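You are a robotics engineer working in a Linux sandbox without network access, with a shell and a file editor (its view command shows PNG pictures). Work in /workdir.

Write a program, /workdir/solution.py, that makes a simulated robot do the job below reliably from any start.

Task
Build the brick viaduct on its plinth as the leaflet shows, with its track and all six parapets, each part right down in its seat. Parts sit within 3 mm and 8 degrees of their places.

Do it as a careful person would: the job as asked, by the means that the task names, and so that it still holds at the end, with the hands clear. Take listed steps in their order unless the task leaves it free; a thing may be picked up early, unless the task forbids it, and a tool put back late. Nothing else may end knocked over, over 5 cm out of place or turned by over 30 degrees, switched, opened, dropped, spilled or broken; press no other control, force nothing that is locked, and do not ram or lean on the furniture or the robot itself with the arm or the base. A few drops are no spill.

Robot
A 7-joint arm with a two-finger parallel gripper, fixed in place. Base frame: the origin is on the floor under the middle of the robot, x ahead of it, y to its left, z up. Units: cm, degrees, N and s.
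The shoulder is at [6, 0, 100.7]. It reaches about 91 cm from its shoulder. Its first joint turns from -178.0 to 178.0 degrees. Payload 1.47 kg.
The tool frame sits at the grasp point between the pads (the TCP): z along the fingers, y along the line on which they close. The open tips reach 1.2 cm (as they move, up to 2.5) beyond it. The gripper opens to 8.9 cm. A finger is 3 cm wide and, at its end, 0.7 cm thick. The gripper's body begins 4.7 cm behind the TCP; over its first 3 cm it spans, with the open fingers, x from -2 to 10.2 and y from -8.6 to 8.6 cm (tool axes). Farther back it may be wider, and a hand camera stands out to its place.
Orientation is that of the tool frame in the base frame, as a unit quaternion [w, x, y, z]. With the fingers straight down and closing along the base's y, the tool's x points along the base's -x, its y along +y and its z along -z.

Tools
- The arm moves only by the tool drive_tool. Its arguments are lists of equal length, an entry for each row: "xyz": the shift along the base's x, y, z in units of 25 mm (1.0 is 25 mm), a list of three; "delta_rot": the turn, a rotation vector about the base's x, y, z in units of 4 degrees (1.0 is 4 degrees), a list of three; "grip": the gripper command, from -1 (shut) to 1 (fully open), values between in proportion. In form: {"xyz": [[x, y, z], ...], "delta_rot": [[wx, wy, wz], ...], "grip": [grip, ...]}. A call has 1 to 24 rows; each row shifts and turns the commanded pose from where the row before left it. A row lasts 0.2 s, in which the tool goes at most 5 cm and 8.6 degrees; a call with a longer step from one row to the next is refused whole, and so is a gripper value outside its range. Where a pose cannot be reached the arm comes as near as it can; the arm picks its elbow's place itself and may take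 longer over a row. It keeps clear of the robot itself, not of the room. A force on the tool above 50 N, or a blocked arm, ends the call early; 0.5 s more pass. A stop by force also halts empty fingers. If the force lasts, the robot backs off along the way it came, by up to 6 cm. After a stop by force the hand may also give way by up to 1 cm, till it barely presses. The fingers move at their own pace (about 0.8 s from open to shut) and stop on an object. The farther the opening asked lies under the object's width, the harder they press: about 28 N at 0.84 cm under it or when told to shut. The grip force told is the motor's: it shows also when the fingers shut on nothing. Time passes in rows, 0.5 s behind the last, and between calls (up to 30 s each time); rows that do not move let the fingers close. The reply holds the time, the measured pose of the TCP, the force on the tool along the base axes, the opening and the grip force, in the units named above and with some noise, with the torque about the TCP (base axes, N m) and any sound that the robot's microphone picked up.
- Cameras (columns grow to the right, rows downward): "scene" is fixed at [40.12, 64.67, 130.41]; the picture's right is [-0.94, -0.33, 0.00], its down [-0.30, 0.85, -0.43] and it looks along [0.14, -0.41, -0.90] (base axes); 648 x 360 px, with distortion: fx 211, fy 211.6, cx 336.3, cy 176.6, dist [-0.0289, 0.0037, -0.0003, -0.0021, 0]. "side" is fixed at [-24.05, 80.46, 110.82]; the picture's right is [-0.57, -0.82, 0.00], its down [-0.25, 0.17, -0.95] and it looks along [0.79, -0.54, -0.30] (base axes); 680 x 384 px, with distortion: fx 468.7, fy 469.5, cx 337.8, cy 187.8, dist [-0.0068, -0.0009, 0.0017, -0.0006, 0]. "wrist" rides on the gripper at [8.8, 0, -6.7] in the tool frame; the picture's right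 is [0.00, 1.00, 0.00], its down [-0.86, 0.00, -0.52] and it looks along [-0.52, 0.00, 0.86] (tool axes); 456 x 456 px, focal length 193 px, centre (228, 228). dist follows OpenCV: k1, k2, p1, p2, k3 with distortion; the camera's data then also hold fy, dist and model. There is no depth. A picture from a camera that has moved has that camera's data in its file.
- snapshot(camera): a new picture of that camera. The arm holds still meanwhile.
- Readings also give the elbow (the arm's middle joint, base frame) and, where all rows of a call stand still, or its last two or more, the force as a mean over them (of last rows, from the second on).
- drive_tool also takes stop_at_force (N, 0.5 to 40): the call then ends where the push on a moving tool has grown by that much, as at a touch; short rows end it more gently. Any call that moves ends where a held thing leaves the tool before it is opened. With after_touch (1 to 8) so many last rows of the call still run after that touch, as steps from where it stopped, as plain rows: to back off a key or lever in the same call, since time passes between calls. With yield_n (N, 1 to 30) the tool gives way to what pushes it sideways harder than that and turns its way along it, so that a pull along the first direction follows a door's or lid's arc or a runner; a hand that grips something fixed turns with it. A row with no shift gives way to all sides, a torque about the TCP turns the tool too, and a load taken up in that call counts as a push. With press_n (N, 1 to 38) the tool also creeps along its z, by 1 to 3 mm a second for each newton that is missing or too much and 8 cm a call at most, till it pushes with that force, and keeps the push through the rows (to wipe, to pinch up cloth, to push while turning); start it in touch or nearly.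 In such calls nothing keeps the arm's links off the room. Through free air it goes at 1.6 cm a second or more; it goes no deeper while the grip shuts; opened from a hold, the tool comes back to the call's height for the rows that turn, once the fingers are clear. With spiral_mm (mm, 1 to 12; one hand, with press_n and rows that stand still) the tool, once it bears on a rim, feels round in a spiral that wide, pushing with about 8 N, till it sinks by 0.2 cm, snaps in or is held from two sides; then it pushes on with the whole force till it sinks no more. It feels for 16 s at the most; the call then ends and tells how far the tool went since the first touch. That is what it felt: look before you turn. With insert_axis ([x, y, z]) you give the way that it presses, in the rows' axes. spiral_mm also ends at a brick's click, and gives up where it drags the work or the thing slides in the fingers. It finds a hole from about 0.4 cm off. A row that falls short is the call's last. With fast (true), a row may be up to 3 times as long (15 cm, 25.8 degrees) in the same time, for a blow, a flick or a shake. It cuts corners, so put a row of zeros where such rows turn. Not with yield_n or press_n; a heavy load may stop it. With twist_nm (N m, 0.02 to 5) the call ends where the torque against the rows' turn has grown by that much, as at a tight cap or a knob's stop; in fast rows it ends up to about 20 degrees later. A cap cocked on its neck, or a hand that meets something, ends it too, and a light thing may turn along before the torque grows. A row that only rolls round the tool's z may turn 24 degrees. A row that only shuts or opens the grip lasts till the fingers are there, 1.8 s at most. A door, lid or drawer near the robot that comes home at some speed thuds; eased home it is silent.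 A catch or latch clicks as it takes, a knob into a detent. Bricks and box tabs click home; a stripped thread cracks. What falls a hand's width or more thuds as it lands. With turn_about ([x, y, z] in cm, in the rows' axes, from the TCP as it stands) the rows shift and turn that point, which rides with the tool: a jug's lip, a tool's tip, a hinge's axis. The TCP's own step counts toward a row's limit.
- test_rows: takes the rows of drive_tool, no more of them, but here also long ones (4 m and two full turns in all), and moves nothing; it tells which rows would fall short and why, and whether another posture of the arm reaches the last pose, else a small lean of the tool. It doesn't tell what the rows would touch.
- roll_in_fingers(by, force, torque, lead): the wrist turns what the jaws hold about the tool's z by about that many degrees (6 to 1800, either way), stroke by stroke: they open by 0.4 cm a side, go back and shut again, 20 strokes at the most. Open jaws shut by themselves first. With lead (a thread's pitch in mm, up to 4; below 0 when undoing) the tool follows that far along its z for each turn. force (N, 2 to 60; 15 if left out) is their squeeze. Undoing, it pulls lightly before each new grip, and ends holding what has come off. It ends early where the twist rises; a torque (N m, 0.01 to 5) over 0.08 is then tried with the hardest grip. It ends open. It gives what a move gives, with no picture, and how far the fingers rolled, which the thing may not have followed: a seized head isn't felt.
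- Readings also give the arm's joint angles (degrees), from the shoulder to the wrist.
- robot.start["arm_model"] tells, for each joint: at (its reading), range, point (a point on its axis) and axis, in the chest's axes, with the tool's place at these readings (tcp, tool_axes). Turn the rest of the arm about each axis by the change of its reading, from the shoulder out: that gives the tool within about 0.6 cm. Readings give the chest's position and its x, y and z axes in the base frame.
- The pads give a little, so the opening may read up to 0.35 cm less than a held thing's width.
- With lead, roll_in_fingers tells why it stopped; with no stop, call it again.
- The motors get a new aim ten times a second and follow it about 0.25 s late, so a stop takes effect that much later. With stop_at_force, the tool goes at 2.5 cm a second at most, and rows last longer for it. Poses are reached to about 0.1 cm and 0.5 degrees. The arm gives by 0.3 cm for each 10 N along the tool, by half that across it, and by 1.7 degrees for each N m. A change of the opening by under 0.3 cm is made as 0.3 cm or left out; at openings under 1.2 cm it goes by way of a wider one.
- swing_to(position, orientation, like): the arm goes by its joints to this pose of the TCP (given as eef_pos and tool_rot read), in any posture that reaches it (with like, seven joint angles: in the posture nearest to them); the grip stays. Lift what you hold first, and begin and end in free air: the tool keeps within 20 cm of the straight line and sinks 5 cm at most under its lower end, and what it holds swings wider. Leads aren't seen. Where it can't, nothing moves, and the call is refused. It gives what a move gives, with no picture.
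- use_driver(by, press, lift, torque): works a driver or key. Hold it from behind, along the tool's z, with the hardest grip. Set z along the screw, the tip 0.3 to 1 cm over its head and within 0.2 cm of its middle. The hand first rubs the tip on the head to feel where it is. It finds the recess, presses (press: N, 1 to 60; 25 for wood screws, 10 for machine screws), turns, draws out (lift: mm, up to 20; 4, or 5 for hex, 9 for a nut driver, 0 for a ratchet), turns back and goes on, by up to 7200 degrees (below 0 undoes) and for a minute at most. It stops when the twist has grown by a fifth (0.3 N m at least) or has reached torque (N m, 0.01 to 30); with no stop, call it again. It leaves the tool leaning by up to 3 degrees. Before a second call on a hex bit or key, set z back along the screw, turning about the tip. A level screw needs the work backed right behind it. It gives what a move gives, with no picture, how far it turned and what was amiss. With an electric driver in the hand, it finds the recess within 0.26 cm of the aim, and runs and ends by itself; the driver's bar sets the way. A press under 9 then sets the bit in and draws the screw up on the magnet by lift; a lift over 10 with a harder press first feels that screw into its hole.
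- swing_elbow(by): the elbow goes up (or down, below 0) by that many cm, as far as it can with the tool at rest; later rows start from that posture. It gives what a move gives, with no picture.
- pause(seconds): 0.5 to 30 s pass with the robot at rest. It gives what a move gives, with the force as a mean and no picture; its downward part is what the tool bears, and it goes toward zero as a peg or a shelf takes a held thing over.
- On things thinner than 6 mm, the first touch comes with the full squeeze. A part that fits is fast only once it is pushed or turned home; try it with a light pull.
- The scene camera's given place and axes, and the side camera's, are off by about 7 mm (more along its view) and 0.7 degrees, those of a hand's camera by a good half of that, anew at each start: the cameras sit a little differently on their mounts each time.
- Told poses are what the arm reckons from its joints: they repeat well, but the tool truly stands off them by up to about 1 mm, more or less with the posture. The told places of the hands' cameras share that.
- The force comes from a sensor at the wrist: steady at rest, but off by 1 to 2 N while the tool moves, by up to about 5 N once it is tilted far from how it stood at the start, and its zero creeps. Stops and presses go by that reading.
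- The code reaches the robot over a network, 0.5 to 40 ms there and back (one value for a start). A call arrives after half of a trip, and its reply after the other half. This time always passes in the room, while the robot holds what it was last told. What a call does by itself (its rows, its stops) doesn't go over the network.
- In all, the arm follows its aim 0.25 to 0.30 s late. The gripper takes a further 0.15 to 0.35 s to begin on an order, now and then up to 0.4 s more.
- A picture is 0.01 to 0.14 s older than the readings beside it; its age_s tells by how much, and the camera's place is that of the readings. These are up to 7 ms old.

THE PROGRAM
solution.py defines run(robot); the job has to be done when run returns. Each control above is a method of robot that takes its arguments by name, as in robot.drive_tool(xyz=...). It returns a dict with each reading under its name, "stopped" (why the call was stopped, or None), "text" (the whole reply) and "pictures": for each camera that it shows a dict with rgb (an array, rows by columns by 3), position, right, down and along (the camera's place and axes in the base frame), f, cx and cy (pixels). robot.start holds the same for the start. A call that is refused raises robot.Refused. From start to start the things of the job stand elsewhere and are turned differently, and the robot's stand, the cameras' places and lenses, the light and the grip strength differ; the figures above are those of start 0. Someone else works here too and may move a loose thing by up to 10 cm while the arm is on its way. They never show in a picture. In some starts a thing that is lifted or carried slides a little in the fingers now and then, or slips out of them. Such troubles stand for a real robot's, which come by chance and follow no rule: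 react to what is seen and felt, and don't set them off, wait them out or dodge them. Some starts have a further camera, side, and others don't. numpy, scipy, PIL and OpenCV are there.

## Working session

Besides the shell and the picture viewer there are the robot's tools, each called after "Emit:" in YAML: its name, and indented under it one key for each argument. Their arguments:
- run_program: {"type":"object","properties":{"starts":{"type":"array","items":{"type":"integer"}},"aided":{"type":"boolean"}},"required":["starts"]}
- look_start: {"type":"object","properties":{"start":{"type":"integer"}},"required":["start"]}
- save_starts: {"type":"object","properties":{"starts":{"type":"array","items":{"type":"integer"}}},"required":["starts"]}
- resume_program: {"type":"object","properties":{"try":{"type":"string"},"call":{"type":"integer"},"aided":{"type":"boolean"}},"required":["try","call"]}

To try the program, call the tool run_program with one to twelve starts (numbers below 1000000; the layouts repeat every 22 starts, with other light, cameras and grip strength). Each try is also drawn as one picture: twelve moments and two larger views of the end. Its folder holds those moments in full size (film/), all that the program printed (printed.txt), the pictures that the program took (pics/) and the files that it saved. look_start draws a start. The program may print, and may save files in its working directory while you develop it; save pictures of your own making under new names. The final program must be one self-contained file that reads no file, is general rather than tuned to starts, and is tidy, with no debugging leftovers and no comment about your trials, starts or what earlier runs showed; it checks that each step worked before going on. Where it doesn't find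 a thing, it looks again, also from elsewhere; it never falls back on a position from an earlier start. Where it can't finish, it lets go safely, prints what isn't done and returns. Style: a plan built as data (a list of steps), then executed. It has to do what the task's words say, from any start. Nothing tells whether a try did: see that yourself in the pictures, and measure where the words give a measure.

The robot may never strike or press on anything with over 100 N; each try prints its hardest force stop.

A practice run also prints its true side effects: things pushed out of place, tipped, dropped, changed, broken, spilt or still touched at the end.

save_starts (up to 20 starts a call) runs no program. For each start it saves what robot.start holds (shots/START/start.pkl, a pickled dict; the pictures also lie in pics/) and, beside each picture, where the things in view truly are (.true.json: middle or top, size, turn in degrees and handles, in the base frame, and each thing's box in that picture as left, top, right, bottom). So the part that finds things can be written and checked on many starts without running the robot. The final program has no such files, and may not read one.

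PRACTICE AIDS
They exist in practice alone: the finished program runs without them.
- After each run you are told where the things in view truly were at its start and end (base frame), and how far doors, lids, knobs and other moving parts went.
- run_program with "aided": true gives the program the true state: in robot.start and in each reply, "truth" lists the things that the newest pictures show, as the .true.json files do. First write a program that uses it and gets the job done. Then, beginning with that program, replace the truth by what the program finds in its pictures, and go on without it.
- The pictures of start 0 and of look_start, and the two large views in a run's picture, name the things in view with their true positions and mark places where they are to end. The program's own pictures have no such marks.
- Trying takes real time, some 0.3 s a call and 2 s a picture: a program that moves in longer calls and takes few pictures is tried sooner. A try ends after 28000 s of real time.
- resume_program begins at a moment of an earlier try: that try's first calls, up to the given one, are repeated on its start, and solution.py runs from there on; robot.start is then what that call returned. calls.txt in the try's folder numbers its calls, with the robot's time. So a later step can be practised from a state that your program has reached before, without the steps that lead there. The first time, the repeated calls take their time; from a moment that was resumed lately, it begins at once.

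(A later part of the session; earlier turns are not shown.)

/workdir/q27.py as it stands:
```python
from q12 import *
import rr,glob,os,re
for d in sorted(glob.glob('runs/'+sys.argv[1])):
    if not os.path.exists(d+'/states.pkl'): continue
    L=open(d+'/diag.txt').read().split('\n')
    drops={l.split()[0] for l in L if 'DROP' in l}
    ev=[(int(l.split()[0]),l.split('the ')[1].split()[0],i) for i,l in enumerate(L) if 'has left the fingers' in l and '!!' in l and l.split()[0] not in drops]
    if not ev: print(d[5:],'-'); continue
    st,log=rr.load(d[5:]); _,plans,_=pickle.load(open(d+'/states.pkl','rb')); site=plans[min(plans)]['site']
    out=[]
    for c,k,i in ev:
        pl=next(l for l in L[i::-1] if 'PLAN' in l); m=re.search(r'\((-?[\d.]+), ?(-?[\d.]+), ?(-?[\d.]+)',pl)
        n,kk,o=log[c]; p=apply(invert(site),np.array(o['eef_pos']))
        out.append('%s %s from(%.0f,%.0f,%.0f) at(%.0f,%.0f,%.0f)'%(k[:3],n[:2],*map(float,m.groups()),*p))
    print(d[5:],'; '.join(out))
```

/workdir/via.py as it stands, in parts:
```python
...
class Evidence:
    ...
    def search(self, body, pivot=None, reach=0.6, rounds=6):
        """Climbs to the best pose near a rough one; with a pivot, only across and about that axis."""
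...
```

```bash
cd /workdir && python q27.py '03[5-7]_*'; python q27.py '02*'  | grep -v " -$"
```

```text
035_start312 -
035_start313 arc dr from(47,-7,1) at(-34,5,8); par dr from(37,-17,1) at(37,-17,21); par dr from(26,-17,1) at(26,-17,5)
035_start314 -
035_start315 -
035_start316 -
035_start317 abu sw from(-39,6,6) at(-19,3,30)
035_start318 -
035_start319 -
035_start320 -
035_start321 pie dr from(-41,-9,5) at(-41,-9,23); dec sw from(-31,-14,1) at(-9,0,20); par dr from(37,-17,1) at(37,-17,8); par dr from(26,-17,1) at(26,-17,5)
035_start322 dec dr from(-40,-11,1) at(-40,-11,17); tra sw from(-8,-15,1) at(-7,-2,21); tra dr from(-7,1,14) at(-7,0,17); tra dr from(8,-15,1) at(7,0,16)
035_start323 -
036_start300 par sw from(46,-2,-0) at(-18,2,21)
036_start301 par dr from(-33,1,1) at(-33,1,5)
036_start302 abu sw from(-38,7,6) at(-25,10,18); par dr from(37,-9,1) at(37,-9,20); par dr from(37,-13,1) at(37,-13,21)
036_start303 dec dr from(-30,-19,1) at(-30,-19,9)
036_start304 -
036_start305 -
036_start306 arc dr from(32,-2,2) at(31,-2,19); arc dr from(43,11,1) at(28,0,9)
036_start307 -
036_start308 tra sw from(8,-16,1) at(8,-6,21); par dr from(28,-7,1) at(28,-7,5); par dr from(-33,-12,4) at(-33,-15,23)
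036_start309 -
036_start310 -
036_start311 -
037_start330 -
037_start331 -
037_start332 -
037_start333 -
037_start334 -
037_start335 arc dr from(-33,6,2) at(-33,6,20); dec dr from(-22,-14,1) at(-22,-14,17); par dr from(26,-17,1) at(26,-17,5); par sw from(26,-13,1) at(-35,-1,26)
037_start336 -
037_start337 -
037_start338 arc dr from(30,-2,2) at(30,-2,13)
037_start339 pie dr from(-45,-6,4) at(-45,-6,29); dec dr from(-40,-19,1) at(-40,-19,20); par dr from(26,-9,1) at(26,-9,21)
037_start340 -
037_start341 abu dr from(-31,7,6) at(-30,6,26)
021_start42 fin dr from(-37,-13,5) at(-37,-13,26)
024_start110 fin sw from(-9,-15,1) at(-7,-0,21)
024_start111 fin dr from(-42,-12,1) at(-42,-12,20)
024_start119 fin sw from(43,6,2) at(32,6,23); fin sw from(-40,-20,1) at(-4,0,20)
024_start123 fin sw from(-28,-13,1) at(-30,-1,22); fin dr from(-28,-1,1) at(-28,-1,15)
025_start11 fin dr from(-24,5,6) at(-24,5,29); fin dr from(9,-16,1) at(9,-16,15); fin sw from(46,-3,-0) at(15,5,24)
025_start16 fin dr from(26,6,2) at(25,6,18)
026_start0 fin dr from(28,-7,1) at(28,-7,5)
026_start6 fin dr from(-41,0,5) at(-39,-2,26); fin dr from(26,-17,1) at(26,-17,5)
026_start8 fin dr from(30,-2,2) at(30,-2,20); fin sw from(8,-16,1) at(-7,0,21); fin sw from(36,9,1) at(18,9,25)
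026_start9 fin dr from(-23,8,5) at(-23,8,27); fin sw from(23,-1,2) at(16,1,22); fin dr from(43,6,2) at(42,5,7); fin dr from(30,3,2) at(29,1,21); fin sw from(-40,-20,1) at(-0,0,20); fin dr from(26,-17,1) at(26,-17,21); fin dr from(26,-9,1) at(26,-9,20); fin sw from(26,-6,0) at(14,-1,24)
027_start110 arc dr from(43,-2,2) at(43,-2,13); dec dr from(-45,-13,-0) at(-46,-13,14); par dr from(-11,-10,1) at(-33,-12,9)
027_start119 abu sw from(-24,-4,6) at(-19,-2,31); abu sw from(-24,0,6) at(13,1,30); pie dr from(-45,-6,4) at(-45,-6,25); arc dr from(31,-2,2) at(31,-2,19); tra sw from(-38,-5,0) at(-17,4,20); par sw from(25,-6,0) at(-16,2,23)
027_start21 pie dr from(-21,0,5) at(-21,0,23); tra sw from(8,-15,1) at(-9,0,21)
029_start110 dec sw from(-22,-14,1) at(-10,-0,20)
029_start21 abu dr from(-38,7,6) at(-37,4,30); dec dr from(-22,-14,1) at(-22,-14,20)
```

```bash
cd /workdir && cat src/f_arm.py; sed -n 268,302p src/h_plan.py
```

```text
# ------------------------------------------------------------------------------------- the arm

class Setback(Exception):
    """Something went otherwise than planned; it names the body, if any, that needs a fresh look."""

    def __init__(self, message, body=None):
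        super().__init__(message)
        self.body = body


class Arm:
    """The arm's kinematics, with the elbow up and in the arm's plane."""
    DRIVEN = [0, 1, 3, 4, 5, 6]

    def __init__(self, start):
        model, chest = start["arm_model"], frame(np.transpose(start["chest axes"]), start["chest position"])
        self.zero, self.limits = np.array(model["at"]), np.array(model["range"]) + (5, -5)
        self.limits[3] = 42, 158
        self.points, self.axes = apply(chest, np.array(model["point"])), np.array(model["axis"]) @ chest[:3, :3].T
        self.tool = chest @ frame(np.transpose(model["tool_axes"]), model["tcp"])

    def forward(self, angles):
        """The tool's pose, and each joint's place and axis."""
        pose, points, axes = np.eye(4), np.empty((7, 3)), np.empty((7, 3))
        for joint, (point, axis, angle) in enumerate(zip(self.points, self.axes, angles - self.zero)):
            points[joint], axes[joint] = apply(pose, point), pose[:3, :3] @ axis
            turn = spin(axis, angle)
            turn[:3, 3] = point - turn[:3, :3] @ point
            pose = pose @ turn
        return pose @ self.tool, points, axes

    def solve(self, pose, near=None):
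        """Joint angles for the pose, or None."""
        if near is None:
            x, y = (pose[:3, 3] - 25 * pose[:3, 2] - self.points[0])[:2]
            angles = np.array([np.degrees(np.arctan2(y, x)), 10, 0, 100, 0, 70, 0])
            tool, _, axes = self.forward(angles)
            angles[6] = turn_between(aligning(tool[:3, 2], pose[:3, 2]) @ tool, pose) @ pose[:3, 2] * (axes[6] @ tool[:3, 2])
        else:
            angles = np.array(near, float)
        for _ in range(25):
            tool, points, axes = self.forward(angles)
            error = np.r_[pose[:3, 3] - tool[:3, 3], 30 * cv2.Rodrigues(pose[:3, :3] @ tool[:3, :3].T)[0][:, 0]]
            if np.abs(error).max() < 0.03:
                angles[6] = (angles[6] + 180) % 360 - 180 if near is None else angles[6]
                return angles if ((angles > self.limits[:, 0]) & (angles < self.limits[:, 1])).all() else None
            moves = np.hstack([np.cross(axes, tool[:3, 3] - points), 30 * axes])[self.DRIVEN]
            step = np.degrees(moves @ np.linalg.solve(moves.T @ moves + np.eye(6), error))
            angles[self.DRIVEN] += step * min(1, 25 / np.abs(step).max())
            angles[3] = min(angles[3], self.limits[3, 1] + 1)
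            if angles[3] < self.limits[3, 0] - 15:
                break
        return None

    def strain(self, angles):
        """A cost for postures that are nearly stretched, folded or wound up."""
        return max(angles[3] - 145, 55 - angles[3], 20 - abs(angles[5]), abs(angles[6]) - 155, 0) / 15

    def forearm(self, angles):
        _, points, axes = self.forward(angles)
        along = points[4] - points[3]
        pose = frame(np.column_stack([np.cross(axes[3], unit(along)), axes[3], unit(along)]), points[3])
        return solids(np.array([[(-5.5, -7, 0), (5.5, 7, np.linalg.norm(along) + 5)]]), pose)

    def rise(self, pose, angles, height):
        """Poses and angles on a way straight up to that height, drawn in where the reach ends."""
        way = [(pose, angles)]
        while pose[2, 3] < height - 0.5:
            inward = unit((self.points[0] - pose[:3, 3]) * (1, 1, 0))
            for pull in (0, 0.7, 1.5, 3, -1.5):
                above = shift(pull * inward + min(3, height - pose[2, 3]) * Z) @ pose
                if (solved := self.solve(above, angles)) is not None:
                    break
            else:
                break
            pose, angles = above, solved
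            way.append((pose, angles))
        return way


def between(start, end, step=1.0):
    """Poses along the straight way from one pose to another, ends included."""
    move, turn = end[:3, 3] - start[:3, 3], turn_between(start, end)
    count = int(np.ceil(max(np.linalg.norm(move) / step, np.linalg.norm(turn) / 8, 1e-3)))
    return [shift(share * move) @ about(start[:3, 3], spin(turn, share)) @ start for share in np.linspace(0, 1, count + 1)]


class Hand:
    """Moves the hand, and keeps the commanded pose and what is held (as a body in the tool frame)."""

    def __init__(self, robot):
        self.robot, self.arm, self.reading = robot, Arm(robot.start), robot.start
        self.aim, self.order, self.held = self.pose, OPEN, None

    @property
    def pose(self):
        return pose_of(self.reading)

    @property
    def angles(self):
        return np.array(self.reading["joint angles"])

    @property
    def load(self):
        return self.held.at(self.pose @ self.held.pose)

    def solids(self, poses):
        rows = solids(hand_boxes(self.reading["width"]), poses)
        return rows if self.held is None else np.concatenate([rows, solids(self.held.shape.boxes, poses @ self.held.pose)])

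    def _note(self, reading):
        self.reading = reading
        let_slip = reading["width"] < self.order + 0.2 or "left the tool" in (reading["stopped"] or "")
        if self.held is not None and let_slip:
            lost, self.held = self.load, None
            raise Setback(f"the {lost.kind} has left the fingers", lost)

    def _rows(self, rows, **options):
        return self.robot.drive_tool(xyz=[list(move / 2.5) for move, _ in rows],
                                     delta_rot=[list(turn / 4) for _, turn in rows],
                                     grip=[2 * self.order / OPEN - 1] * len(rows), **options)

    def drive(self, *goals, step=4.0, touch=None):
        """Goes straight from pose to pose. With touch, it ends at that force, and tells whether it did."""
        way = [self.aim]
        for goal in goals:
            way += between(way[-1], goal, step)[1:]
        for first in range(0, len(way) - 1, 24):
            leg = way[first:first + 25]
            reading = self._rows([(b[:3, 3] - a[:3, 3], turn_between(a, b)) for a, b in itertools.pairwise(leg)],
                                 **({"stop_at_force": touch} if touch else {}))
            self.aim, reached = leg[-1], pose_of(reading)
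            if touch and reading["stopped"]:
                along = unit(leg[-1][:3, 3] - leg[0][:3, 3])
                self.aim = shift(along * (along @ (reached - self.aim)[:3, 3])) @ self.aim
            elif reading["stopped"] or np.linalg.norm((reached - self.aim)[:3, 3]) > 1:
                self.aim = reached
                self._note(reading)
                raise Setback("the hand fell short")
            self._note(reading)
            if reading["stopped"]:
                return True
        return False

    def nudge(self, *offset, **options):
        return self.drive(shift(*offset) @ self.aim, **options)

    def sink_to(self, level, beyond=0.4):
        """Sinks till it touches, gently near the level where that is due; tells how much higher it was."""
        for stop, step in ((level + 1.0, 0.3), (level - beyond, 0.12)):
            if self.aim[2, 3] > stop + 0.1 and self.nudge(0, 0, stop - self.aim[2, 3], step=step, touch=2.5):
                return self.pose[2, 3] - level
        return -np.inf

    def feel(self, obstacles, beyond=0.4):
        """Sinks onto the obstacles; tells how much higher they are than thought."""
        return self.sink_to(self.aim[2, 3] - free_fall(self.solids(self.aim), obstacles, 60), beyond)

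    def wipe(self, move, force):
        """Slides along while it presses down with that force, till the ground gives way; tells how far it came."""
        start, count = self.pose, int(np.ceil(np.linalg.norm(move) / 0.5))
        for done in range(0, count, 6):
            self.reading = self._rows([(move / count, np.zeros(3))] * min(count - done, 6),
                                      press_n=force, insert_axis=[0, 0, -1], stop_at_force=15)
            if self.reading["stopped"] or self.pose[2, 3] < start[2, 3] - 0.6:
                break
        self.reading = self._rows([(1.0 * Z, np.zeros(3)), (-2.0 * start[:3, 2], np.zeros(3))])
        self.aim = self.pose
        return (self.aim @ shift(0, 0, 2.0) - start)[:3, 3] * (1, 1, 0)

    def centre_on(self, goal):
        """Goes to a pose and takes out what the arm has missed it by."""
        self.drive(goal, step=2.0)
        miss = (goal - self.pose)[:3, 3]
        if np.linalg.norm(miss[:2]) > 0.13:
            self.nudge(miss)

    def grip(self, opening):
        opening, self.held = float(np.clip(opening, 0, OPEN)), None
        if opening != self.order:
            self.order = opening
            self.reading = self._rows([(np.zeros(3), np.zeros(3))])

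    def spread(self, opening, obstacles):
        """Sets the opening, after rising as far as the fingers need to have room for that."""
        swept = hand_boxes(*sorted((opening, self.reading["width"]), reverse=True))
        way = [pose for pose, _ in self.arm.rise(self.aim, self.angles, self.aim[2, 3] + 24)]
        tight = [index for index, pose in enumerate(way) if clearance(solids(swept, pose), obstacles, 0.7) < 0.6]
        if tight and opening != self.order:
            self.drive(*way[1:tight[-1] + 2], step=3.5)
        self.grip(opening)

    def _swing(self, arc):
        """Swings by the joints along an arc of poses and angles: at one go, else in halves, else by rows."""
        goal, angles = arc[-1]
        x, y, z, w = Rotation.from_matrix(goal[:3, :3]).as_quat()
        try:
            reading = self.robot.swing_to(position=list(goal[:3, 3]), orientation=[w, x, y, z], like=list(angles))
        except self.robot.Refused:
            if len(arc) > 3:
                self._swing(arc[:len(arc) // 2])
                self._swing(arc[len(arc) // 2:])
            else:
                self.drive(*(pose for pose, _ in arc), step=3.5)
            return
        self.aim = pose_of(reading) if reading["stopped"] else goal
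        self._note(reading)
        if reading["stopped"]:
            raise Setback("a swing was stopped")

    def _gap_along(self, way, obstacles):
        poses = [pose for (start, _), (end, _) in itertools.pairwise(way) for pose in between(start, end, 0.75)]
        return clearance(solids(hand_boxes(self.reading["width"]), poses), obstacles) if poses else np.inf

    def _pace(self, way, obstacles):
        """The length of a row on a way; the hand strays from long ones where the way bends or the wrist spins."""
        spins = any(np.abs(after - before).max() > 12 for (_, before), (_, after) in itertools.pairwise(way))
        return 0.8 if spins or self._gap_along(way, obstacles) < 1.5 else 3.5

    def travel(self, goal, obstacles):
        """Swings to a pose, rising first and sinking last no more than the obstacles need."""
        if (final := self.arm.solve(goal)) is None:
            raise Setback("a pose is out of reach")
        lowest = min(self.aim[2, 3], goal[2, 3])
        for height in lowest + np.arange(0, 37, 4):
            up, down = self.arm.rise(self.aim, self.angles, height), self.arm.rise(goal, final, height)[::-1]
            if self._gap_along(down, obstacles) < -0.05:
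                break
            start, end = up[-1][1], down[0][1]
            count = int(np.abs(end - start).max() / 4) + 3
            arc = [(self.arm.forward(angles)[0], angles) for angles in np.linspace(start, end, count)[:-1]] + down[:1]
            if clearance(self.solids(np.array([pose for pose, _ in arc])), obstacles) > (2.0 if count > 8 else 1.2):
                self.drive(*(pose for pose, _ in up[1:]), step=self._pace(up, obstacles))
                self._swing(arc[1:])
                self._descend([pose for pose, _ in down[1:]], self._pace(down, obstacles))
                return
        raise Setback("there is no free way")

    def _descend(self, way, step):
        """Comes down by these poses; with a load the last two gently, as it may have slid or dropped."""
        gentle = way[-2:] if self.held is not None else []
        self.drive(*way[:len(way) - len(gentle)], step=step)
        if self.drive(*gentle, step=0.5, touch=6):
            raise Setback(f"the {self.held.kind} has met something on its way down", self.load)

    def look(self, mount):
        return wrist_view(self.robot.snapshot(camera="wrist")["pictures"]["wrist"], self.reading, mount)

    def viewpoint(self, target, eye, obstacles):
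        """The handiest tool pose that has the camera near the eye and the target clear of the fingers."""
        inward = unit((self.arm.points[0] - eye) * (1, 1, 0))
        for offset in (0, 3 * inward, -4 * inward, 6 * inward + 2 * Z, 5 * Z, 10 * inward + 3 * Z, 15 * inward + 3 * Z):
            options = []
            for heading, tilt in itertools.product(range(0, 360, 20), (0, 12, 24, 36, 48)):
                turn = spin(Z, heading) @ spin(X, 180) @ spin(Y, tilt)
                pose = shift(eye + offset - apply(turn, CAMERA_MOUNT[:3, 3])) @ turn
                x, y, z = apply(invert(pose @ CAMERA_MOUNT), target)
                aside, below = np.degrees(np.arctan2((x, y), z))
                if abs(aside) < 22 and -30 < below < 2:
                    roll = np.linalg.norm(turn_between(self.aim, pose))
                    options.append((abs(aside) / 15 + abs(below + 12) / 15 + tilt / 40 + roll / 70, pose))
            for _, pose in sorted(options, key=lambda option: option[0]):
                if clearance(self.solids(pose), obstacles) > 2.2 and (angles := self.arm.solve(pose)) is not None:
                    if self.arm.strain(angles) < 0.8:
                        return pose
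        return None


            place = self.world.site @ shift(x, y, 0)
            gaps = [clearance(solids(np.array([[(-0.1, -0.1, low), (0.1, 0.1, 15)]]), place), obstacles, enough)
                    for low, enough in ((0.1, 8), (3, 14))]
            if gaps[0] > 3 and all(np.linalg.norm((place[:3, 3] - point)[:2]) > 15 for point in avoid):
                rim = max(6 - min(BOARD_X[1] - abs(x), y - BOARD_Y[0], BOARD_Y[1] - y), 0)
                way = np.linalg.norm(place[:3, 3] - body.middle)
                spots.append((abs(self.reach(place[:3, 3]) - 52) / 4 - sum(gaps) + way / 40 + 2 * rim, place))
        chosen = []
        for _, place in sorted(spots, key=lambda spot: spot[0]):
            if len(chosen) < 12 and all(np.linalg.norm((place - other)[:3, 3]) > 5.5 for other in chosen):
                chosen.append(place)
        return chosen

    def rests(self, body, grasp):
        """The ways to stand a part held so, cheapest first; one that is not nearer to upright is dear."""
        now = turns_to_upright(body.kind, *up_axis(body))
        hand = apply(grasp.pose, box_corners(hand_boxes(grasp.width + 1.2, grasp.width))) - body.shape.middle
        ways = [(9 * (now > 0) + 1.5, frame(body.pose[:3, :3]))]
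        for up in np.vstack([np.eye(3), -np.eye(3)]):
            better = turns_to_upright(body.kind, *up) < max(now, 1)
            if ((better or 0.9 < up @ body.pose[2, :3] < 0.999) and up @ grasp.pose[:3, 2] < -0.25
                    and (hand @ up).min() > 0.1 - body.shape.size @ np.abs(up) / 2):
                ways.append((0 if better else 10, aligning(up, Z)))
        return sorted(((cost + 0.6 * slant_cost(turn @ grasp.pose), turn) for cost, turn in ways), key=lambda way: way[0])

    def can_go_on(self, body, obstacles):
        """Whether a part that is stood so is upright, or can be taken for its next quarter turn."""
        up = up_axis(body)
        now = turns_to_upright(body.kind, *up)
        for after in quarter_turns(body.kind, up):
            across = np.cross(up, after)
            if turns_to_upright(body.kind, *after) < now:
                tip = body.shape.middle + (up + after) * (body.shape.size / 2 - 0.3)
                tool = body.pose @ frame(np.column_stack([unit(up - after), across, -unit(up + after)]), tip)
                width = body.shape.size @ np.abs(across)
```

```bash
cd /workdir && cat src/e_find.py
```

```text
# ------------------------------------------------------------------------------- finding parts

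AREA = np.array([(-62.0, -24.0), (62.0, 20.0)])
HUES = np.array([0, 0.25 + 0.255j, 0.48 + 0.36j, 0.28 + 0.42j, 0, 0.38 + 0.56j, 0.03 + 1j])
LEVELS = (-BOARD_THICKNESS, 0.0, 0.7, 2.2)
FACES = [np.eye(4), spin(X, 90), spin(Y, 90)]


def palette_of(site, views):
    """The chroma of each material in this light, from that of the board, the lawn and the table."""
    def median(xs, ys, z):
        points = apply(site, np.array(list(itertools.product(xs, ys, [z])), float))
        seen = np.concatenate([view.at(view.chroma, points[view.shows(points)]) for view in views])
        return np.median(seen.real) + 1j * np.median(seen.imag)

    board = median(range(-17, 18, 2), (-11, -9, -7, 7, 9), 0)
    palette = board + HUES * abs(median(range(-17, 18, 2), (-4, 4), 2.2) - board)
    palette[TABLE] = median((-49, -47, -45, 45, 47, 49), range(-22, 12, 2), -BOARD_THICKNESS)
    return palette


def leaflet_at(site, x, y, yaw):
    return site @ shift(x, y, -BOARD_THICKNESS) @ spin(Z, yaw) @ spin(X, -30)


def spot_leaflet(site, views, palette):
    """The leaflet's pose: its foot is the line behind the board with table before it and none on it."""
    poses = np.array([leaflet_at(site, *place) for place in itertools.product(
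        np.arange(-5, 5.1, 1), np.arange(12.5, 21, 0.25), np.arange(-9, 9.1, 1))])
    foot, scores = np.outer(np.linspace(-20.5, 20.5, 42), X), 0
    for view in views:
        table = np.exp(-0.5 * (np.abs(view.chroma - palette[TABLE]) / 0.08) ** 2)
        before, on = (view.pixels_under(poses, foot + offset) for offset in ((0, -0.35, -0.2), (0, 0, 0.4)))
        scores += ((table[before] - table[on]) * view.free[before] * view.free[on]).sum(1)
    return poses[scores.argmax()]


def levelled(body, height):
    """The body set flat on its lowest face at that height."""
    axes = body.pose[:3, :3]
    up = np.abs(axes[2]).argmax()
    body = body.at(about(body.middle, aligning(axes[:, up] * np.sign(axes[2, up]), Z)) @ body.pose)
    return body.at(shift(0, 0, height - body.bottom) @ body.pose)


def length_of(body):
    """The part's longest side as it lies, as a vector."""
    axis = (body.shape.size * (1 - body.pose[2, :3] ** 2)).argmax()
    return body.pose[:3, axis] * body.shape.size[axis]


def turned_over(body):
    """The poses that fill the same room as the body's but differ from it."""
    axes = (X, Y, Z) if body.kind == "abutment" else (X,)
    return [body.at(body.pose @ about(body.shape.middle, spin(axis, 180))) for axis in axes]


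def plausible(body, colour, support):
    """A parapet's thin sides take on the colour of what is near them."""
    return support > 0.45 and colour > (-0.35 if body.kind == "parapet" else 0.2 if support < 0.65 else 0)


class Ground:
    """The height, in the site, of what loose parts can rest on: one map for under the arches, one for above."""
    CELL, HEADROOM = 0.05, 7.0

    def __init__(self, site, bodies):
        self.to_cells = np.diag([1 / self.CELL, 1 / self.CELL, 1, 1]) @ shift(*-AREA[0], 0) @ invert(site)
        self.size = np.int32((AREA[1] - AREA[0]) / self.CELL)
        maps = np.full((2, *self.size[::-1]), -BOARD_THICKNESS, np.float32)
        boxes = [apply(self.to_cells @ body.pose, corners) for body in [Body(BOARD_TILES, site)] + list(bodies)
                 for corners in box_corners(body.shape.boxes)]
        for corners in sorted(boxes, key=lambda box: box[:, 2].max()):
            for heights in maps[int(corners[:, 2].min() > self.HEADROOM):]:
                cv2.fillConvexPoly(heights, cv2.convexHull(np.int32(corners[:, :2])), corners[:, 2].max())
        self.lowest, self.highest = (np.array([change(heights, np.ones((7, 7))) for heights in maps])
                                     for change in (cv2.erode, cv2.dilate))

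    def allow_for(self, body):
        """Lets things rest on a loose part, too."""
        corners = apply(self.to_cells @ body.pose, box_corners(body.shape.hull))
        under = cv2.fillConvexPoly(np.zeros(self.size[::-1], np.uint8), cv2.convexHull(np.int32(corners[:, :2])), 1) > 0
        self.highest[:, under] = np.maximum(self.highest[:, under], corners[:, 2].max())

    def cells(self, x, y, z):
        return np.int32(z > self.HEADROOM), np.int32(y).clip(0, self.size[1] - 1), np.int32(x).clip(0, self.size[0] - 1)

    def height_at(self, x, y):
        return round(float(self.lowest[self.cells(*((x, y) - AREA[0]) / self.CELL, np.inf)]), 2)

    def depth(self, shape, poses):
        """How far the shape is sunk at each of the poses; below zero it floats."""
        matrices = self.to_cells @ poses
        x, y, z = (matrices[:, :3, :3] @ shape.edges[::2, 0].T + matrices[:, :3, 3:]).transpose(1, 0, 2)
        cells = self.cells(x, y, z)
        return (self.lowest[cells] - z).max(1).clip(0) - (z - self.highest[cells]).min(1).clip(0)

    def misfit(self, body):
        return abs(self.depth(body.shape, body.pose[None])[0])

    def rested(self, body, eye):
        """The body moved along the line of sight from the eye till it rests on the ground."""
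        ray = eye - body.middle
        return body.at(shift(ray / ray[2] * self.depth(body.shape, body.pose[None])[0]) @ body.pose)


class Evidence:
    """Tells for each pixel how much better a part's material fits it than what is known to be there."""

    def __init__(self, world, views, known, grounded=True):
        self.site, self.palette, self.leaflet = world.site, world.palette, world.leaflet
        self.views, self.known, self.tops, self.best_views = views, list(known), {}, {}
        self.gains = {view: self._gain_of(view) for view in views}
        self.ground = Ground(self.site, known) if grounded else None
        self.slots = [part("parapet", self.site @ shift(x, y, 0.3)) for x in (25.6, 37.4) for y in (-9, -13, -17)]

    def _paint(self, view):
        """The material that each pixel should show, and the height of the top of the box that it belongs to."""
        paint, tops = np.full(view.free.shape, 255, np.uint8), np.zeros_like(view.free)
        for x, y in itertools.product(range(-64, 64, 8), range(-24, 24, 8)):
            view.fill(paint, apply(self.site, CORNERS * (8, 8, 0) + (x, y, -BOARD_THICKNESS)), TABLE)
        for x, z in itertools.product(range(-24, 24, 8), range(0, 32, 4)):
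            view.fill(paint, apply(self.leaflet.pose, CORNERS * (8, 0, 4) + (x, 0, z)), 255)
        boxes = [(apply(body.pose, corners), material) for body in [Body(BOARD_TILES, self.site)] + self.known
                 for corners, material in zip(box_corners(body.shape.boxes), body.shape.materials)]
        for corners, material in sorted(boxes, key=lambda box: box[0][:, 2].max()):
            view.fill(paint, corners, material)
            view.fill(tops, corners, max(corners[:, 2].max() - self.site[2, 3], 0))
        return paint, tops

    def _gain_of(self, view):
        redder = np.maximum(view.chroma.real - self.palette[BRICK].real - 0.03, 0)
        chroma = (view.chroma - redder * (1 + 0.16j)).astype(np.complex64)
        noise = 1.5 / view.tone[..., 1] ** 2

        def likeness(colour, spread):
            return np.exp(-0.5 * (np.abs(chroma - colour) / (spread + noise)) ** 2)

        paint, self.tops[view] = self._paint(view)
        colours = self.palette.astype(np.complex64)
        first, second = (colours[np.minimum(change(paint, np.ones((3, 3))), GRASS)] for change in (cv2.erode, cv2.dilate))
        blend = np.clip(((chroma - first) * np.conj(second - first)).real / (np.abs(second - first) ** 2 + 1e-6), 0, 1)
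        behind = np.where(paint <= GRASS, 0.25 + likeness(first + blend * (second - first), 0.03),
                          0.5 + 0.7 * likeness(colours[GRAVEL], 0.05))
        gain = np.zeros((STONE + 1, *paint.shape), np.float32)
        for material in (GRAVEL, BRICK, STONE):
            fit = 0.1 + likeness(colours[material], 0.07 if material == BRICK else 0.05)
            gain[material] = (fit - behind) / (fit + behind) * view.trust * view.free
        gain[BOARD] = view.free
        return gain

    def explain(self, body):
        """Takes the pixels of a body that has been found out of the evidence."""
        self.known.append(body)
        self.ground.allow_for(body)
        for view, gain in self.gains.items():
            covered = np.zeros_like(view.free)
            for corners in box_corners(body.shape.boxes):
                view.fill(covered, apply(body.pose, corners), 1)
            gain[:, cv2.dilate(covered, np.ones((3, 3))) > 0] = 0

    def views_on(self, body):
        """The few views that show most of the place where the body is."""
        cell = tuple(np.round(body.middle[:2] / 6))
        if cell not in self.best_views:
            points = np.r_[6 * np.array(cell), self.site[2, 3]] + np.vstack([CORNERS * 8, CORNERS * 4 + 2]) - (4, 4, 0)
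            skin = body.shape.skin[0] + 0.01 * body.shape.skin[1]
            self.best_views[cell] = sorted(self.views, key=lambda view: -(
                view.shows(points) / np.linalg.norm(points - view.eye, axis=1) ** 2
            ).sum() * (0.1 + view.unhidden(body, skin[::4], self.known).mean()))[:6]
        return self.best_views[cell]

    def weigh(self, body, poses):
        """For poses near the body's: the colour evidence, the area seen and the edge evidence."""
        points, normals, materials, area = body.shape.skin
        colour, seen, lines = np.zeros((3, len(poses)))
        for view in self.views_on(body):
            gain = self.gains[view]
            to_eye = np.einsum("nji,nj->ni", poses[:, :3, :3], view.eye - poses[:, :3, 3]) - body.shape.middle
            front = view.unhidden(body, points + 0.01 * normals, self.known)
            facing = area * np.maximum(unit(to_eye) @ normals[front].T, 0)
            rows, columns = view.pixels_under(poses, points[front])
            colour += (gain[materials[front], rows, columns] * facing).sum(1)
            seen += (gain[BOARD, rows, columns] * facing).sum(1)
            edge, across, _ = view.edges_of(body, self.known)
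            rows, columns = view.pixels_under(poses, edge)
            lines += ((view.grain[rows, columns] * gain[BOARD, rows, columns]) @ (across @ (1, -1j)) ** 2).real
        return colour, seen, lines * body.shape.step

    def score(self, body, poses=None):
        poses = body.pose[None] if poses is None else poses
        colour, seen, lines = self.weigh(body, poses)
        misfit = (np.abs(self.ground.depth(body.shape, poses)) - 0.15).clip(0, 2) if self.ground else 0
        return colour + 0.15 * lines - 0.4 * seen * misfit

    def seeds(self, kind, area, count, on_end, cell=0.4):
        """Rough poses, lying or on a narrow end, where the pictures agree on a thing of the part's colour and size."""
        shape = SHAPES[kind]
        size = tuple(np.int32((area[1] - area[0]) / cell))
        images = [np.dstack([gain[np.unique(shape.materials)].max(0), gain[BOARD], self.tops[view]])
                  for view, gain in self.gains.items()]

        @functools.cache
        def layer(z):
            plane = self.site @ shift(*area[0], z) @ np.diag([cell, cell, 1, 1])
            flats = (view.flatten(image, plane, size) for view, image in zip(self.views, images))
            total = sum(flat[..., :2] * (flat[..., 2:] < max(z, 0) + 1.5) for flat in flats)
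            return total[..., 0] / (total[..., 1] + 1)

        heights, across, found = np.arange(-0.9, 30, 0.6), np.arange(-18, 19) * cell, []
        for face, level in itertools.product(FACES, {*LEVELS, *(self.ground.height_at(x, 1.6) for x in (-9, 0, 9))}):
            length, width, height = np.abs(face[:3, :3]) @ shape.size
            if on_end != (height > 4 * min(length, width) and kind != "pier"):
                continue
            slab = np.mean([layer(z) for z in heights[(heights > level) & (heights < level + max(height, 0.7))]], 0)
            matches = np.array([cv2.filter2D(slab, -1, np.float32(
                (np.abs(across * np.cos(yaw) + across[:, None] * np.sin(yaw)) < length / 2)
                & (np.abs(across[:, None] * np.cos(yaw) - across * np.sin(yaw)) < width / 2)))
                for yaw in np.radians(range(0, 180, 10))]) * cell ** 2 / (length * width)
            best = matches.max(0)
            for row, column in zip(*np.nonzero((best > 0.02) & (best == cv2.dilate(best, np.ones((7, 7)))))):
                place = np.r_[area[0] + cell * np.array([column, row]), level + height / 2]
                if level < 1 or (np.abs(place[:2]) < PLINTH.hull[1, :2]).all():
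                    turn = spin(Z, 10 * matches[:, row, column].argmax()) @ face
                    found.append((best[row, column], part(kind, self.site @ shift(place) @ turn @ shift(-shape.middle))))
        found = [body for _, body in sorted(found, key=lambda item: -item[0])[:12 * count]]
        chosen = []
        for body in sorted(found, key=lambda body: -self.score(body)[0]):
            if sum(np.linalg.norm(body.middle - other.middle) < 3 for other in chosen) < 2:
                chosen.append(body)
        return chosen[:2 * count]

    def search(self, body, pivot=None, reach=0.6, rounds=6):
        """Climbs to the best pose near a rough one; with a pivot, only across and about that axis."""
        lever = np.linalg.norm(body.shape.size * (1 - np.eye(3)), axis=1) / 2
        axis = np.arange(3) == pivot
        spread = np.diag(np.r_[np.ones(3), 1 / lever] * reach * (np.r_[~axis, axis] if axis.any() else 1)) ** 2
        for _ in range(rounds):
            steps = RANDOM.multivariate_normal(np.zeros(6), spread, 60 if axis.any() else 150)
            motions = np.tile(np.eye(4), (len(steps), 1, 1))
            motions[:, :3, :3], motions[:, :3, 3] = Rotation.from_rotvec(steps[:, 3:]).as_matrix(), steps[:, :3]
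            scores = self.score(body, body.pose @ about(body.shape.middle, motions))
            best = steps[np.argsort(-scores)[:len(steps) // 10]]
            body = body.at(body.pose @ about(body.shape.middle, twist(best.mean(0))))
            spread = 0.25 * spread + 0.75 * best.T @ best / len(best)
        return body

    def pattern(self, body):
        """For a track, from -1 to 1: how well the side that lies up, patterned or plain, fits its pose."""
        if body.kind != "track" or abs(body.pose[2, 2]) < 0.8:
            return 0.0
        up = np.sign(body.pose[2, 2])
        points = np.array(list(itertools.product(np.linspace(-6, 6, 20), np.linspace(-0.6, 0.6, 5), [0.4 + 0.45 * up])))
        grain = np.concatenate([view.at(view.grain, apply(body.pose, points[view.unhidden(body, points, self.known)]))
                                for view in self.views_on(body)])
        return up * np.clip((np.abs(grain) - 0.25).sum() / (0.1 * len(grain) + 1), -1, 1)

    def settle(self, body):
        """Fits the edges, either way up, and flat on whatever it may stand on if that fits as well."""
        views = self.views_on(body)
        ways = sorted([body] + turned_over(body), key=lambda way: -self.score(way)[0] * (1 + 0.05 * way.pose[2, 2]))[:2]
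        ways += [self.search(way, rounds=10) for way in ways]
        fits = [fit_edges(way, views, self.known, radii=(2, 1.5, 1.5)) for way in ways]
        eye = np.mean([view.eye for view in views], 0)
        fits += [fit_edges(self.ground.rested(way, eye), views, self.known, (1, 1, 0.01, 1, 1, 15), radii=(2, 1.5))
                 for way, _ in fits if 0.15 < self.ground.misfit(way) < 2]
        flats = []
        for (way, _), level in itertools.product(fits, LEVELS):
            flat = levelled(way, self.site[2, 3] + level)
            if (flat.distance(way) < 0.9 and self.ground.misfit(flat) < 0.06
                    and all(flat.distance(other) > 0.15 for other in flats)):
                flats.append(flat)
        for flat in flats:
            flat, support = fit_edges(flat, views, self.known, LEVEL, radii=(2, 1.5, 1.5))
            fits.append((flat, support + 0.1))
        for slot in self.slots:
            if body.kind == "parapet" and abs(body.pose[2, 2]) > 0.9 and np.linalg.norm(slot.middle - body.middle) < 1:
                flat, support = fit_edges(slot, views, self.known, np.multiply(LEVEL, 0.1), radii=(2, 1.5))
                fits.append((flat, support + 0.2))

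        def merit(way, support):
            colour, seen, _ = self.weigh(way, way.pose[None])
            return (support + 0.5 * colour[0] / (seen[0] + 1e-6) - 0.5 * max(self.ground.misfit(way) - 0.12, 0)
                    + 0.08 * way.pose[2, 2] + 0.15 * self.pattern(way))
        return max(fits, key=lambda fit: merit(*fit))[0]

    def quality(self, body):
        """How well the colours and the edges bear a body out, each from 0 to 1, and the area seen."""
        colour, seen, _ = self.weigh(body, body.pose[None])
        support = fit_edges(body, self.views_on(body), self.known, (0.01,) * 6, radii=(2,))[1]
        return colour[0] / (0.6 * seen[0] + 1e-6), support, seen[0]

    def belies(self, body):
        """Whether the place of a body is in plain view, and the body is not there."""
        colour, support, seen = self.quality(body)
        if DEBUG: DEBUG('seen', body, round(colour, 2), round(support, 2), round(seen / body.shape.face, 1))
        return seen > 1.2 * body.shape.face and not plausible(body, colour, support)

    def other_readings(self, body):
        """The best two poses found from starts at which the part leans or, if it is stout, is turned."""
        axes = [axis for axis in body.pose[:3, :3].T if abs(axis[2]) < 0.8]
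        starts = [way.at(about(way.middle, spin(axis, tilt)) @ way.pose)
                  for way in [body] + turned_over(body) * (body.kind == "abutment") for axis in axes for tilt in (-22, 22)]
        if np.linalg.norm(length_of(body)) < 6:
            starts += [body.at(about(body.middle, spin(Z, yaw)) @ body.pose) for yaw in range(30, 360, 30)]
        return sorted((self.search(start, reach=0.9, rounds=8) for start in starts), key=lambda way: -self.score(way)[0])[:2]

    def confirm(self, *rivals):
        """The best of these readings of one thing, if the pictures bear it out; it then counts as known."""
        readings = sorted(map(self.settle, rivals), key=lambda body: -self.score(body)[0])
        colour, support, _ = self.quality(readings[0])
        if support < 0.6 and colour > 0.05:
            readings += [self.settle(way) for reading in readings[:2] for way in self.other_readings(reading)]
        body = max(readings, key=lambda body: self.score(body)[0] * (0.5 + self.quality(body)[1]))
        colour, support, seen = self.quality(body)
        if DEBUG: DEBUG(self, body)
        in_print = within(LEAFLET.boxes, apply(invert(self.leaflet.pose), body.middle[None])).any()
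        if plausible(body, colour, support) and seen > 0.8 * body.shape.face and not in_print:
            self.explain(body)
            return body
        return None

    def find(self, missing, area, likely):
        """Looks for the missing kinds, also at likely poses: big parts before parapets, the plainest first."""
        found, groups = [], [[kind for kind in missing if (kind == "parapet") == small] for small in (False, True)]
        for group, on_end in itertools.product(groups, (False, True)):
            wanted = None
            while group and len(group) != wanted:
                wanted = len(group)
                rough = [self.search(seed, np.abs(seed.pose[2, :3]).argmax()) for kind in sorted(set(group))
                         for seed in self.seeds(kind, area, group.count(kind) + 1, on_end)]
                rough += [] if on_end else self.slots + likely
                while rough := [body for body in rough if body.kind in group
                                and all(clearance(body.hull(), other.hull()) > -0.4 for other in found)]:
                    scores, rough = zip(*sorted(((self.score(body)[0], body) for body in rough), key=lambda pair: -pair[0]))
                    if scores[0] < 0:
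                        break
                    rivals = [rough[0]] + [body for score, body in zip(scores[1:], rough[1:]) if score > 0.4 * scores[0]
                                           and clearance(body.hull(), rough[0].hull()) < -0.4][:3]
                    rough = [body for body in rough if body not in rivals]
                    if body := self.confirm(*rivals):
                        found.append(body)
                        group.remove(body.kind)
        return found

DEBUG=None
```

```bash
cd /workdir && awk '$1>=715 && $1<=890' runs/037_start333/diag.txt | cut -c1-170; cat ov.py
```

```text
 719 1201 DROP parapet swing 0.86
 719 1201 !! a parapet has left the fingers
 730 1218 seen par(44.96,-15.69,-0.35 y67 t0) 0.09 0.73 0.6
 730 1218 seen par(37.39,-8.99,1.15 y0 t0) -0.05 0.87 0.5
 730 1218    confirm par(-0.62,15.13,-0.35 y1 t0) [-0.3, 0.59, 40.91] 
 730 1218 seen par(-9.00,2.43,13.60 y-0 t0) 0.16 0.84 2.1
 730 1218 seen par(0.07,2.36,13.60 y-0 t0) 0.25 0.73 2.1
 730 1218 seen par(8.95,2.38,13.60 y-1 t0) 0.2 0.78 1.9
 730 1218 seen tra(-6.70,0.13,13.28 y0 t0) 0.69 0.7 3.6
 730 1218 seen tra(6.83,0.10,13.28 y0 t0) 0.65 0.71 3.5
 739 1235   judge tra(-6.70,0.13,13.28 y0 t0) 0 [-0.02, 0.09] e[-0.03,-0.01,-0.01] t0
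 746 1247   judge tra(6.83,0.10,13.28 y0 t0) 0 [-0.03, -0.01] e[-0.0,-0.03,-0.01] t0
 755 1262   judge par(-9.00,2.43,13.60 y-0 t0) 0 [-0.02, -0.03] e[-0.03,-0.01,0.01] t0
 758 1266 rub 0.3
 765 1279   judge par(0.07,2.36,13.60 y-0 t0) 0 [0.05, 0.06] e[0.04,-0.06,0.01] t0
 772 1290   judge par(8.95,2.38,13.60 y-1 t0) 0 [0.04, 0.06] 
 772 1290 PLAN near left parapet par(37.39,-8.99,1.15 y0 t0) seat cost 2.3 w0.6 o2.4 t10>10 sq1
 776 1299   sight [0.0, 0.03, -0.0] 0.92 
 784 1311   hold [-0.03, 0.02, -0.0] [0.0, -0.2, -0.1] [0.91, 0.59, 0.81, 0.69, 0.77] 
 787 1315   insert [0, 0] gap 0.35 seat [0.02, 0.13]
 789 1316   hold [-0.01, 0.0, 0.0] [-0.0, -0.1, -0.1] [0.95, 0.63, 0.85, 0.74, 0.81] 
 792 1321   insert [0, 1] gap 0.38 seat [0.08, 0.1]
 794 1322   hold [-0.01, 0.02, 0.01] [-0.0, -0.1, 0.0] [1.05, 0.68, 0.96, 0.73, 0.91] 
 797 1326   insert [0, 2] gap 0.37 seat [0.0, 0.15]
 799 1328   hold [-0.01, -0.01, 0.0] [0.0, -0.0, -0.1] [0.91, 0.58, 0.81, 0.7, 0.77] 
 802 1335   insert [0, 3] gap -0.05 seat [-0.0, 0.12]
 813 1349   judge par(-9.05,-2.33,13.60 y-0 t0) 0 [-0.01, -0.02] 
 813 1349 PLAN near middle parapet par(44.96,-15.69,-0.35 y67 t0) seat cost 3.8 w0.6 o2.4 t20>20 sq1
 817 1355   sight [-0.01, -0.05, -0.0] 0.92 e[-0.01,0.01,0.06] t0
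 826 1374   hold [0.01, 0.03, 0.0] [-0.0, -0.0, 0.1] [0.92, 0.78, 0.78, 0.82, 0.82] e[0.05,-0.01,0.03] t1
 829 1380   insert [0, 0] gap 0.01 seat [0.04, 0.06]
 840 1394   judge par(0.03,-2.23,13.60 y-0 t0) 0 [-0.02, -0.02] e[0.0,-0.06,0.01] t0
 840 1394 PLAN near right parapet par(-0.62,15.13,-0.35 y1 t0) par(-36.00,5.50,0.85 y90 t0) cost 5.1 w0.9 o1.6 t15>15 sq0
 844 1401   sight [0.06, 0.03, 0.0] 0.62 
 847 1406 !! the fingers missed the parapet
 863 1432    confirm par(-0.70,15.16,-0.35 y0 t0) [-0.31, 0.51, 30.95] 
 863 1432 seen par(-9.00,2.43,13.60 y-0 t0) 0.32 0.0 0.0
 863 1432 seen par(0.07,2.36,13.60 y-0 t0) 0.43 0.09 0.3
 863 1432 seen par(8.95,2.38,13.60 y-1 t0) 0.0 0.0 0.0
 863 1432 seen par(-9.05,-2.33,13.60 y-0 t0) 0.0 0.0 0.0
 863 1432 seen par(0.03,-2.23,13.60 y-0 t0) 0.0 0.0 0.0
 863 1432 seen tra(-6.70,0.13,13.28 y0 t0) 0.0 0.0 0.0
 863 1432 seen tra(6.83,0.10,13.28 y0 t0) -0.29 0.33 0.0
 863 1432 PLAN near right parapet par(-0.70,15.16,-0.35 y0 t0) par(-36.00,5.50,0.85 y120 t0) cost 6.5 w0.9 o1.6 t15>15 sq0
 866 1440   sight [0.02, 0.03, 0.0] 0.44 
 869 1444 !! the fingers missed the parapet
 887 1468    confirm par(-1.14,15.59,-0.35 y6 t0) [-0.45, 0.5, 30.39] 
 887 1468    confirm par(25.60,-9.00,1.15 y-0 t0) [0.0, 0.0, 0.0] 
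 887 1468    confirm par(25.60,-13.00,1.15 y-0 t0) [0.0, 0.0, 0.0] 
 887 1468    confirm par(25.60,-17.00,1.15 y-0 t0) [0.0, 0.0, 0.0] 
 887 1468    confirm par(37.40,-9.00,1.15 y-0 t0) [0.0, 0.0, 0.0] 
 887 1468    confirm par(37.40,-13.00,1.15 y-0 t0) [0.0, 0.0, 0.0] 
 887 1468    confirm par(37.40,-17.00,1.15 y-0 t0) [0.0, 0.0, 0.0] 
 887 1468    confirm par(9.00,-2.30,13.60 y-0 t0) [0.0, 0.0, 0.0] 
 887 1468    confirm par(5.87,-0.98,4.92 y80 t114) [-0.91, 0.46, 4.05] 
 887 1468    confirm par(16.72,7.61,8.17 y30 t90) [-1.4, 0.09, 2.28] 
 887 1468 seen par(-9.00,2.43,13.60 y-0 t0) 0.0 0.0 0.0
 887 1468 seen par(0.07,2.36,13.60 y-0 t0) 0.31 0.0 0.0
 887 1468 seen par(8.95,2.38,13.60 y-1 t0) 0.0 0.0 0.0
 887 1468 seen par(-9.05,-2.33,13.60 y-0 t0) 0.0 0.0 0.0
 887 1468 seen par(0.03,-2.23,13.60 y-0 t0) 0.0 0.0 0.0
 887 1468 seen tra(-6.70,0.13,13.28 y0 t0) 0.0 0.0 0.0
 887 1468 seen tra(6.83,0.10,13.28 y0 t0) 0.0 0.0 0.0
 887 1468 MISSING ['parapet']
"""overlay: ov.py run call -> v/m.png"""
from q24 import *
def overlay(V,bodies,out='v/m.png',log=None,ids=None,sc=1.3):
    ims=[]
    for v,i in zip(V,ids):
        im=cv2.resize(np.ascontiguousarray(rr.pic(log[i][2])['rgb'][...,::-1]),None,fx=sc,fy=sc,interpolation=cv2.INTER_CUBIC)
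        for b in bodies:
            r,c=v.pixels_under(b.pose[None],b.shape.edges[:,0])
            k=im.shape[0]/v.free.shape[0]
            for y,x in zip(r[0],c[0]): cv2.circle(im,(int((x+.5)*k),int((y+.5)*k)),0,(0,255,255),-1)
        ims.append(im)
    ims=ims[:4]+[0*ims[0]]*(4-len(ims[:4])); cv2.imwrite(out,np.vstack([np.hstack(ims[:2]),np.hstack(ims[2:])]))
if __name__=='__main__':
    run,call=sys.argv[1],int(sys.argv[2]); s=pickle.load(open(f'runs/{run}/states.pkl','rb'))[2][call]
    w,V=rp(run,call); new=[b for b in w.loose if not any(np.allclose(b.pose,p) for k,p in s['loose'])]
    for b in new: print(Evidence(w,V,w.fixed()).quality(b))
    overlay(V,new,log=LOG[run][1],ids=s['views'])
```

```bash
cd /workdir && cat > q30.py <<'E'
import re,glob
rows=[]
for d in sorted(glob.glob('runs/03[1-9]_*')):
    try: L=open(d+'/diag.txt').read().split('\n')
    except: continue
    for l in L:
        m=re.search(r'(confirm|seen) par\((.*?)\) \[?(-?[\d.]+),? (-?[\d.]+),? (-?[\d.]+)\]?(.*)',l)
        if m:
            c,s,a=map(float,m.group(3,4,5)); a=a/14.9 if m.group(1)=='confirm' else a
            if -0.35<c<-0.08 and s>0.45 and a>0.8: rows.append((c,s,round(a,1),m.group(1),m.group(2),m.group(6),d[5:],l.split()[0]))
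print(len(rows))
for r in sorted(rows,key=lambda r:r[1])[:70]: print(*r)
E
python q30.py
```

```text
74
-0.25 0.46 2.1 seen 0.03,-2.17,13.60 y0 t0  031_start6 935
-0.17 0.46 0.8 confirm -2.00,0.59,3.05 y79 t0   034_start6 1256
-0.21 0.47 0.9 seen 44.97,-15.67,-0.35 y67 t0  031_start201 384
-0.13 0.47 1.4 confirm 7.87,-0.75,6.50 y54 t92   037_start330 1314
-0.22 0.48 2.0 confirm 1.86,15.37,-0.91 y6 t90   034_start201 1347
-0.16 0.48 1.2 confirm 7.91,-0.66,6.59 y-65 t90   037_start330 1300
-0.12 0.49 2.7 confirm 12.76,5.78,1.69 y-2 t39   037_start333 1621
-0.21 0.51 1.0 confirm 11.89,16.88,-0.22 y3 t12   033_start6 1454
-0.31 0.51 2.1 confirm -0.70,15.16,-0.35 y0 t0   037_start333 863
-0.29 0.52 2.6 seen 1.60,15.12,-0.35 y-0 t0  037_start333 962
-0.16 0.53 0.8 confirm 14.02,17.37,-0.16 y-1 t11   033_start122 1248
-0.31 0.54 1.6 seen 0.07,2.36,13.60 y-0 t0  037_start333 917
-0.17 0.55 2.7 confirm 1.60,15.12,-0.35 y-0 t0   037_start333 925
-0.23 0.55 2.6 seen 1.60,15.12,-0.35 y-0 t0  037_start333 943
-0.1 0.55 1.1 seen 45.39,-4.26,-0.91 y80 t90  037_start336 703
-0.14 0.56 1.0 seen 45.39,-4.27,-0.91 y80 t90  034_start6 1389
-0.12 0.58 2.1 seen 8.95,2.38,13.60 y-1 t0  037_start333 925
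-0.3 0.59 2.7 confirm -0.62,15.13,-0.35 y1 t0   037_start333 730
-0.27 0.61 1.7 seen 44.97,-15.67,-0.35 y67 t0  031_start201 405
-0.14 0.61 1.6 seen 44.97,-15.67,-0.35 y67 t0  031_start201 496
-0.09 0.61 1.6 confirm 0.25,7.03,0.85 y10 t0  e[-0.07,-0.05,0.0] t180 034_start17 913
-0.18 0.61 1.2 confirm -10.96,1.98,14.22 y-0 t4  e[-1.86,-0.44,0.65] t0 037_start330 1450
-0.1 0.63 2.0 seen -8.98,2.41,13.60 y-1 t0  031_start201 884
-0.2 0.66 1.2 seen 20.96,1.28,2.24 y-1 t17  037_start339 1243
-0.17 0.67 2.0 seen -8.98,2.41,13.60 y-1 t0  031_start201 902
-0.16 0.67 0.9 seen 44.98,-15.68,-0.35 y67 t0  032_start201 519
-0.25 0.67 1.0 seen 45.39,-4.27,-0.91 y80 t90  034_start6 1212
-0.3 0.67 0.9 seen 37.44,-13.01,1.15 y0 t0  035_start322 324
-0.19 0.67 0.9 seen 37.43,-9.01,1.15 y0 t0  035_start322 324
-0.09 0.68 2.0 seen 0.00,2.41,13.60 y0 t0  031_start201 771
-0.15 0.68 2.0 seen 20.96,1.28,2.24 y-1 t17  037_start339 1092
-0.28 0.69 1.0 seen 37.44,-13.01,1.15 y0 t0  035_start322 399
-0.09 0.69 1.6 confirm 21.07,1.39,1.92 y-1 t18   037_start339 803
-0.33 0.71 0.9 seen 25.58,-16.98,1.15 y-0 t0  031_start201 405
-0.17 0.71 1.2 seen 45.39,-4.27,-0.91 y80 t90  034_start6 938
-0.1 0.72 0.9 seen 37.42,-17.03,1.15 y0 t0  037_start336 263
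-0.1 0.73 1.1 seen -33.02,-6.94,4.39 y33 t90  032_start6 693
-0.32 0.74 0.9 seen 25.58,-16.98,1.15 y-0 t0  031_start201 560
-0.16 0.76 0.9 seen 37.42,-17.03,1.15 y0 t0  037_start336 594
-0.28 0.77 1.1 seen 25.58,-16.98,1.15 y-0 t0  031_start201 384
-0.23 0.78 1.0 seen 25.59,-12.98,1.15 y0 t0  031_start201 384
-0.29 0.78 1.8 seen 25.59,-12.98,1.15 y0 t0  031_start201 496
-0.27 0.78 1.8 seen 25.58,-16.98,1.15 y-0 t0  031_start201 496
-0.09 0.78 1.3 seen 25.63,-17.01,1.15 y-0 t0  035_start322 399
-0.28 0.79 1.7 seen 25.60,-8.96,1.15 y0 t0  031_start201 496
-0.11 0.79 1.7 seen 37.42,-17.03,1.15 y0 t0  037_start336 650
-0.17 0.79 0.9 seen 37.42,-17.03,1.15 y0 t0  037_start336 703
-0.3 0.8 0.9 seen 37.36,-16.98,1.15 y0 t0  031_start17 392
-0.3 0.8 1.0 seen 37.37,-12.99,1.15 y0 t0  032_start17 497
-0.11 0.81 2.0 seen 25.59,-12.98,1.15 y0 t0  031_start201 479
-0.14 0.81 1.0 seen 37.39,-16.99,1.15 y0 t0  031_start6 338
-0.2 0.81 1.0 seen 37.39,-16.99,1.15 y0 t0  031_start6 355
-0.27 0.82 1.2 seen 37.40,-8.97,1.15 y0 t0  031_start201 496
-0.24 0.82 1.4 seen 25.59,-13.01,1.15 y-0 t0  037_start331 534
-0.13 0.82 1.1 seen 37.37,-16.98,1.15 y-0 t0  037_start335 597
-0.19 0.82 2.7 seen 25.58,-17.01,1.15 y-0 t0  037_start338 337
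-0.16 0.82 2.2 seen 25.58,-13.01,1.15 y-0 t0  037_start338 337
-0.23 0.83 1.0 seen 37.39,-9.00,1.15 y0 t0  032_start201 519
-0.12 0.83 3.0 confirm 37.41,-12.99,1.15 y-0 t0   035_start319 42
-0.15 0.83 1.0 seen 37.43,-9.01,1.15 y0 t0  035_start322 399
-0.14 0.83 1.1 seen 25.61,-17.02,1.15 y0 t0  037_start336 703
-0.1 0.85 2.9 confirm 25.62,-9.01,1.15 y-0 t0   036_start303 44
-0.19 0.86 1.6 seen 25.58,-12.98,1.15 y0 t0  037_start335 597
-0.1 0.86 1.0 seen 25.58,-17.01,1.15 y-0 t0  037_start338 593
-0.27 0.87 1.3 seen 25.58,-12.98,1.15 y0 t0  031_start17 413
-0.23 0.87 0.9 seen 37.43,-17.03,1.15 y0 t0  035_start321 311
-0.22 0.87 1.0 seen 37.37,-16.98,1.15 y-0 t0  037_start335 634
-0.26 0.87 1.4 seen 25.57,-16.98,1.15 y-0 t0  037_start335 672
-0.33 0.88 0.9 seen 37.37,-16.98,1.15 y-0 t0  037_start335 457
-0.1 0.88 2.6 seen 25.57,-16.98,1.15 y-0 t0  037_start335 597
```

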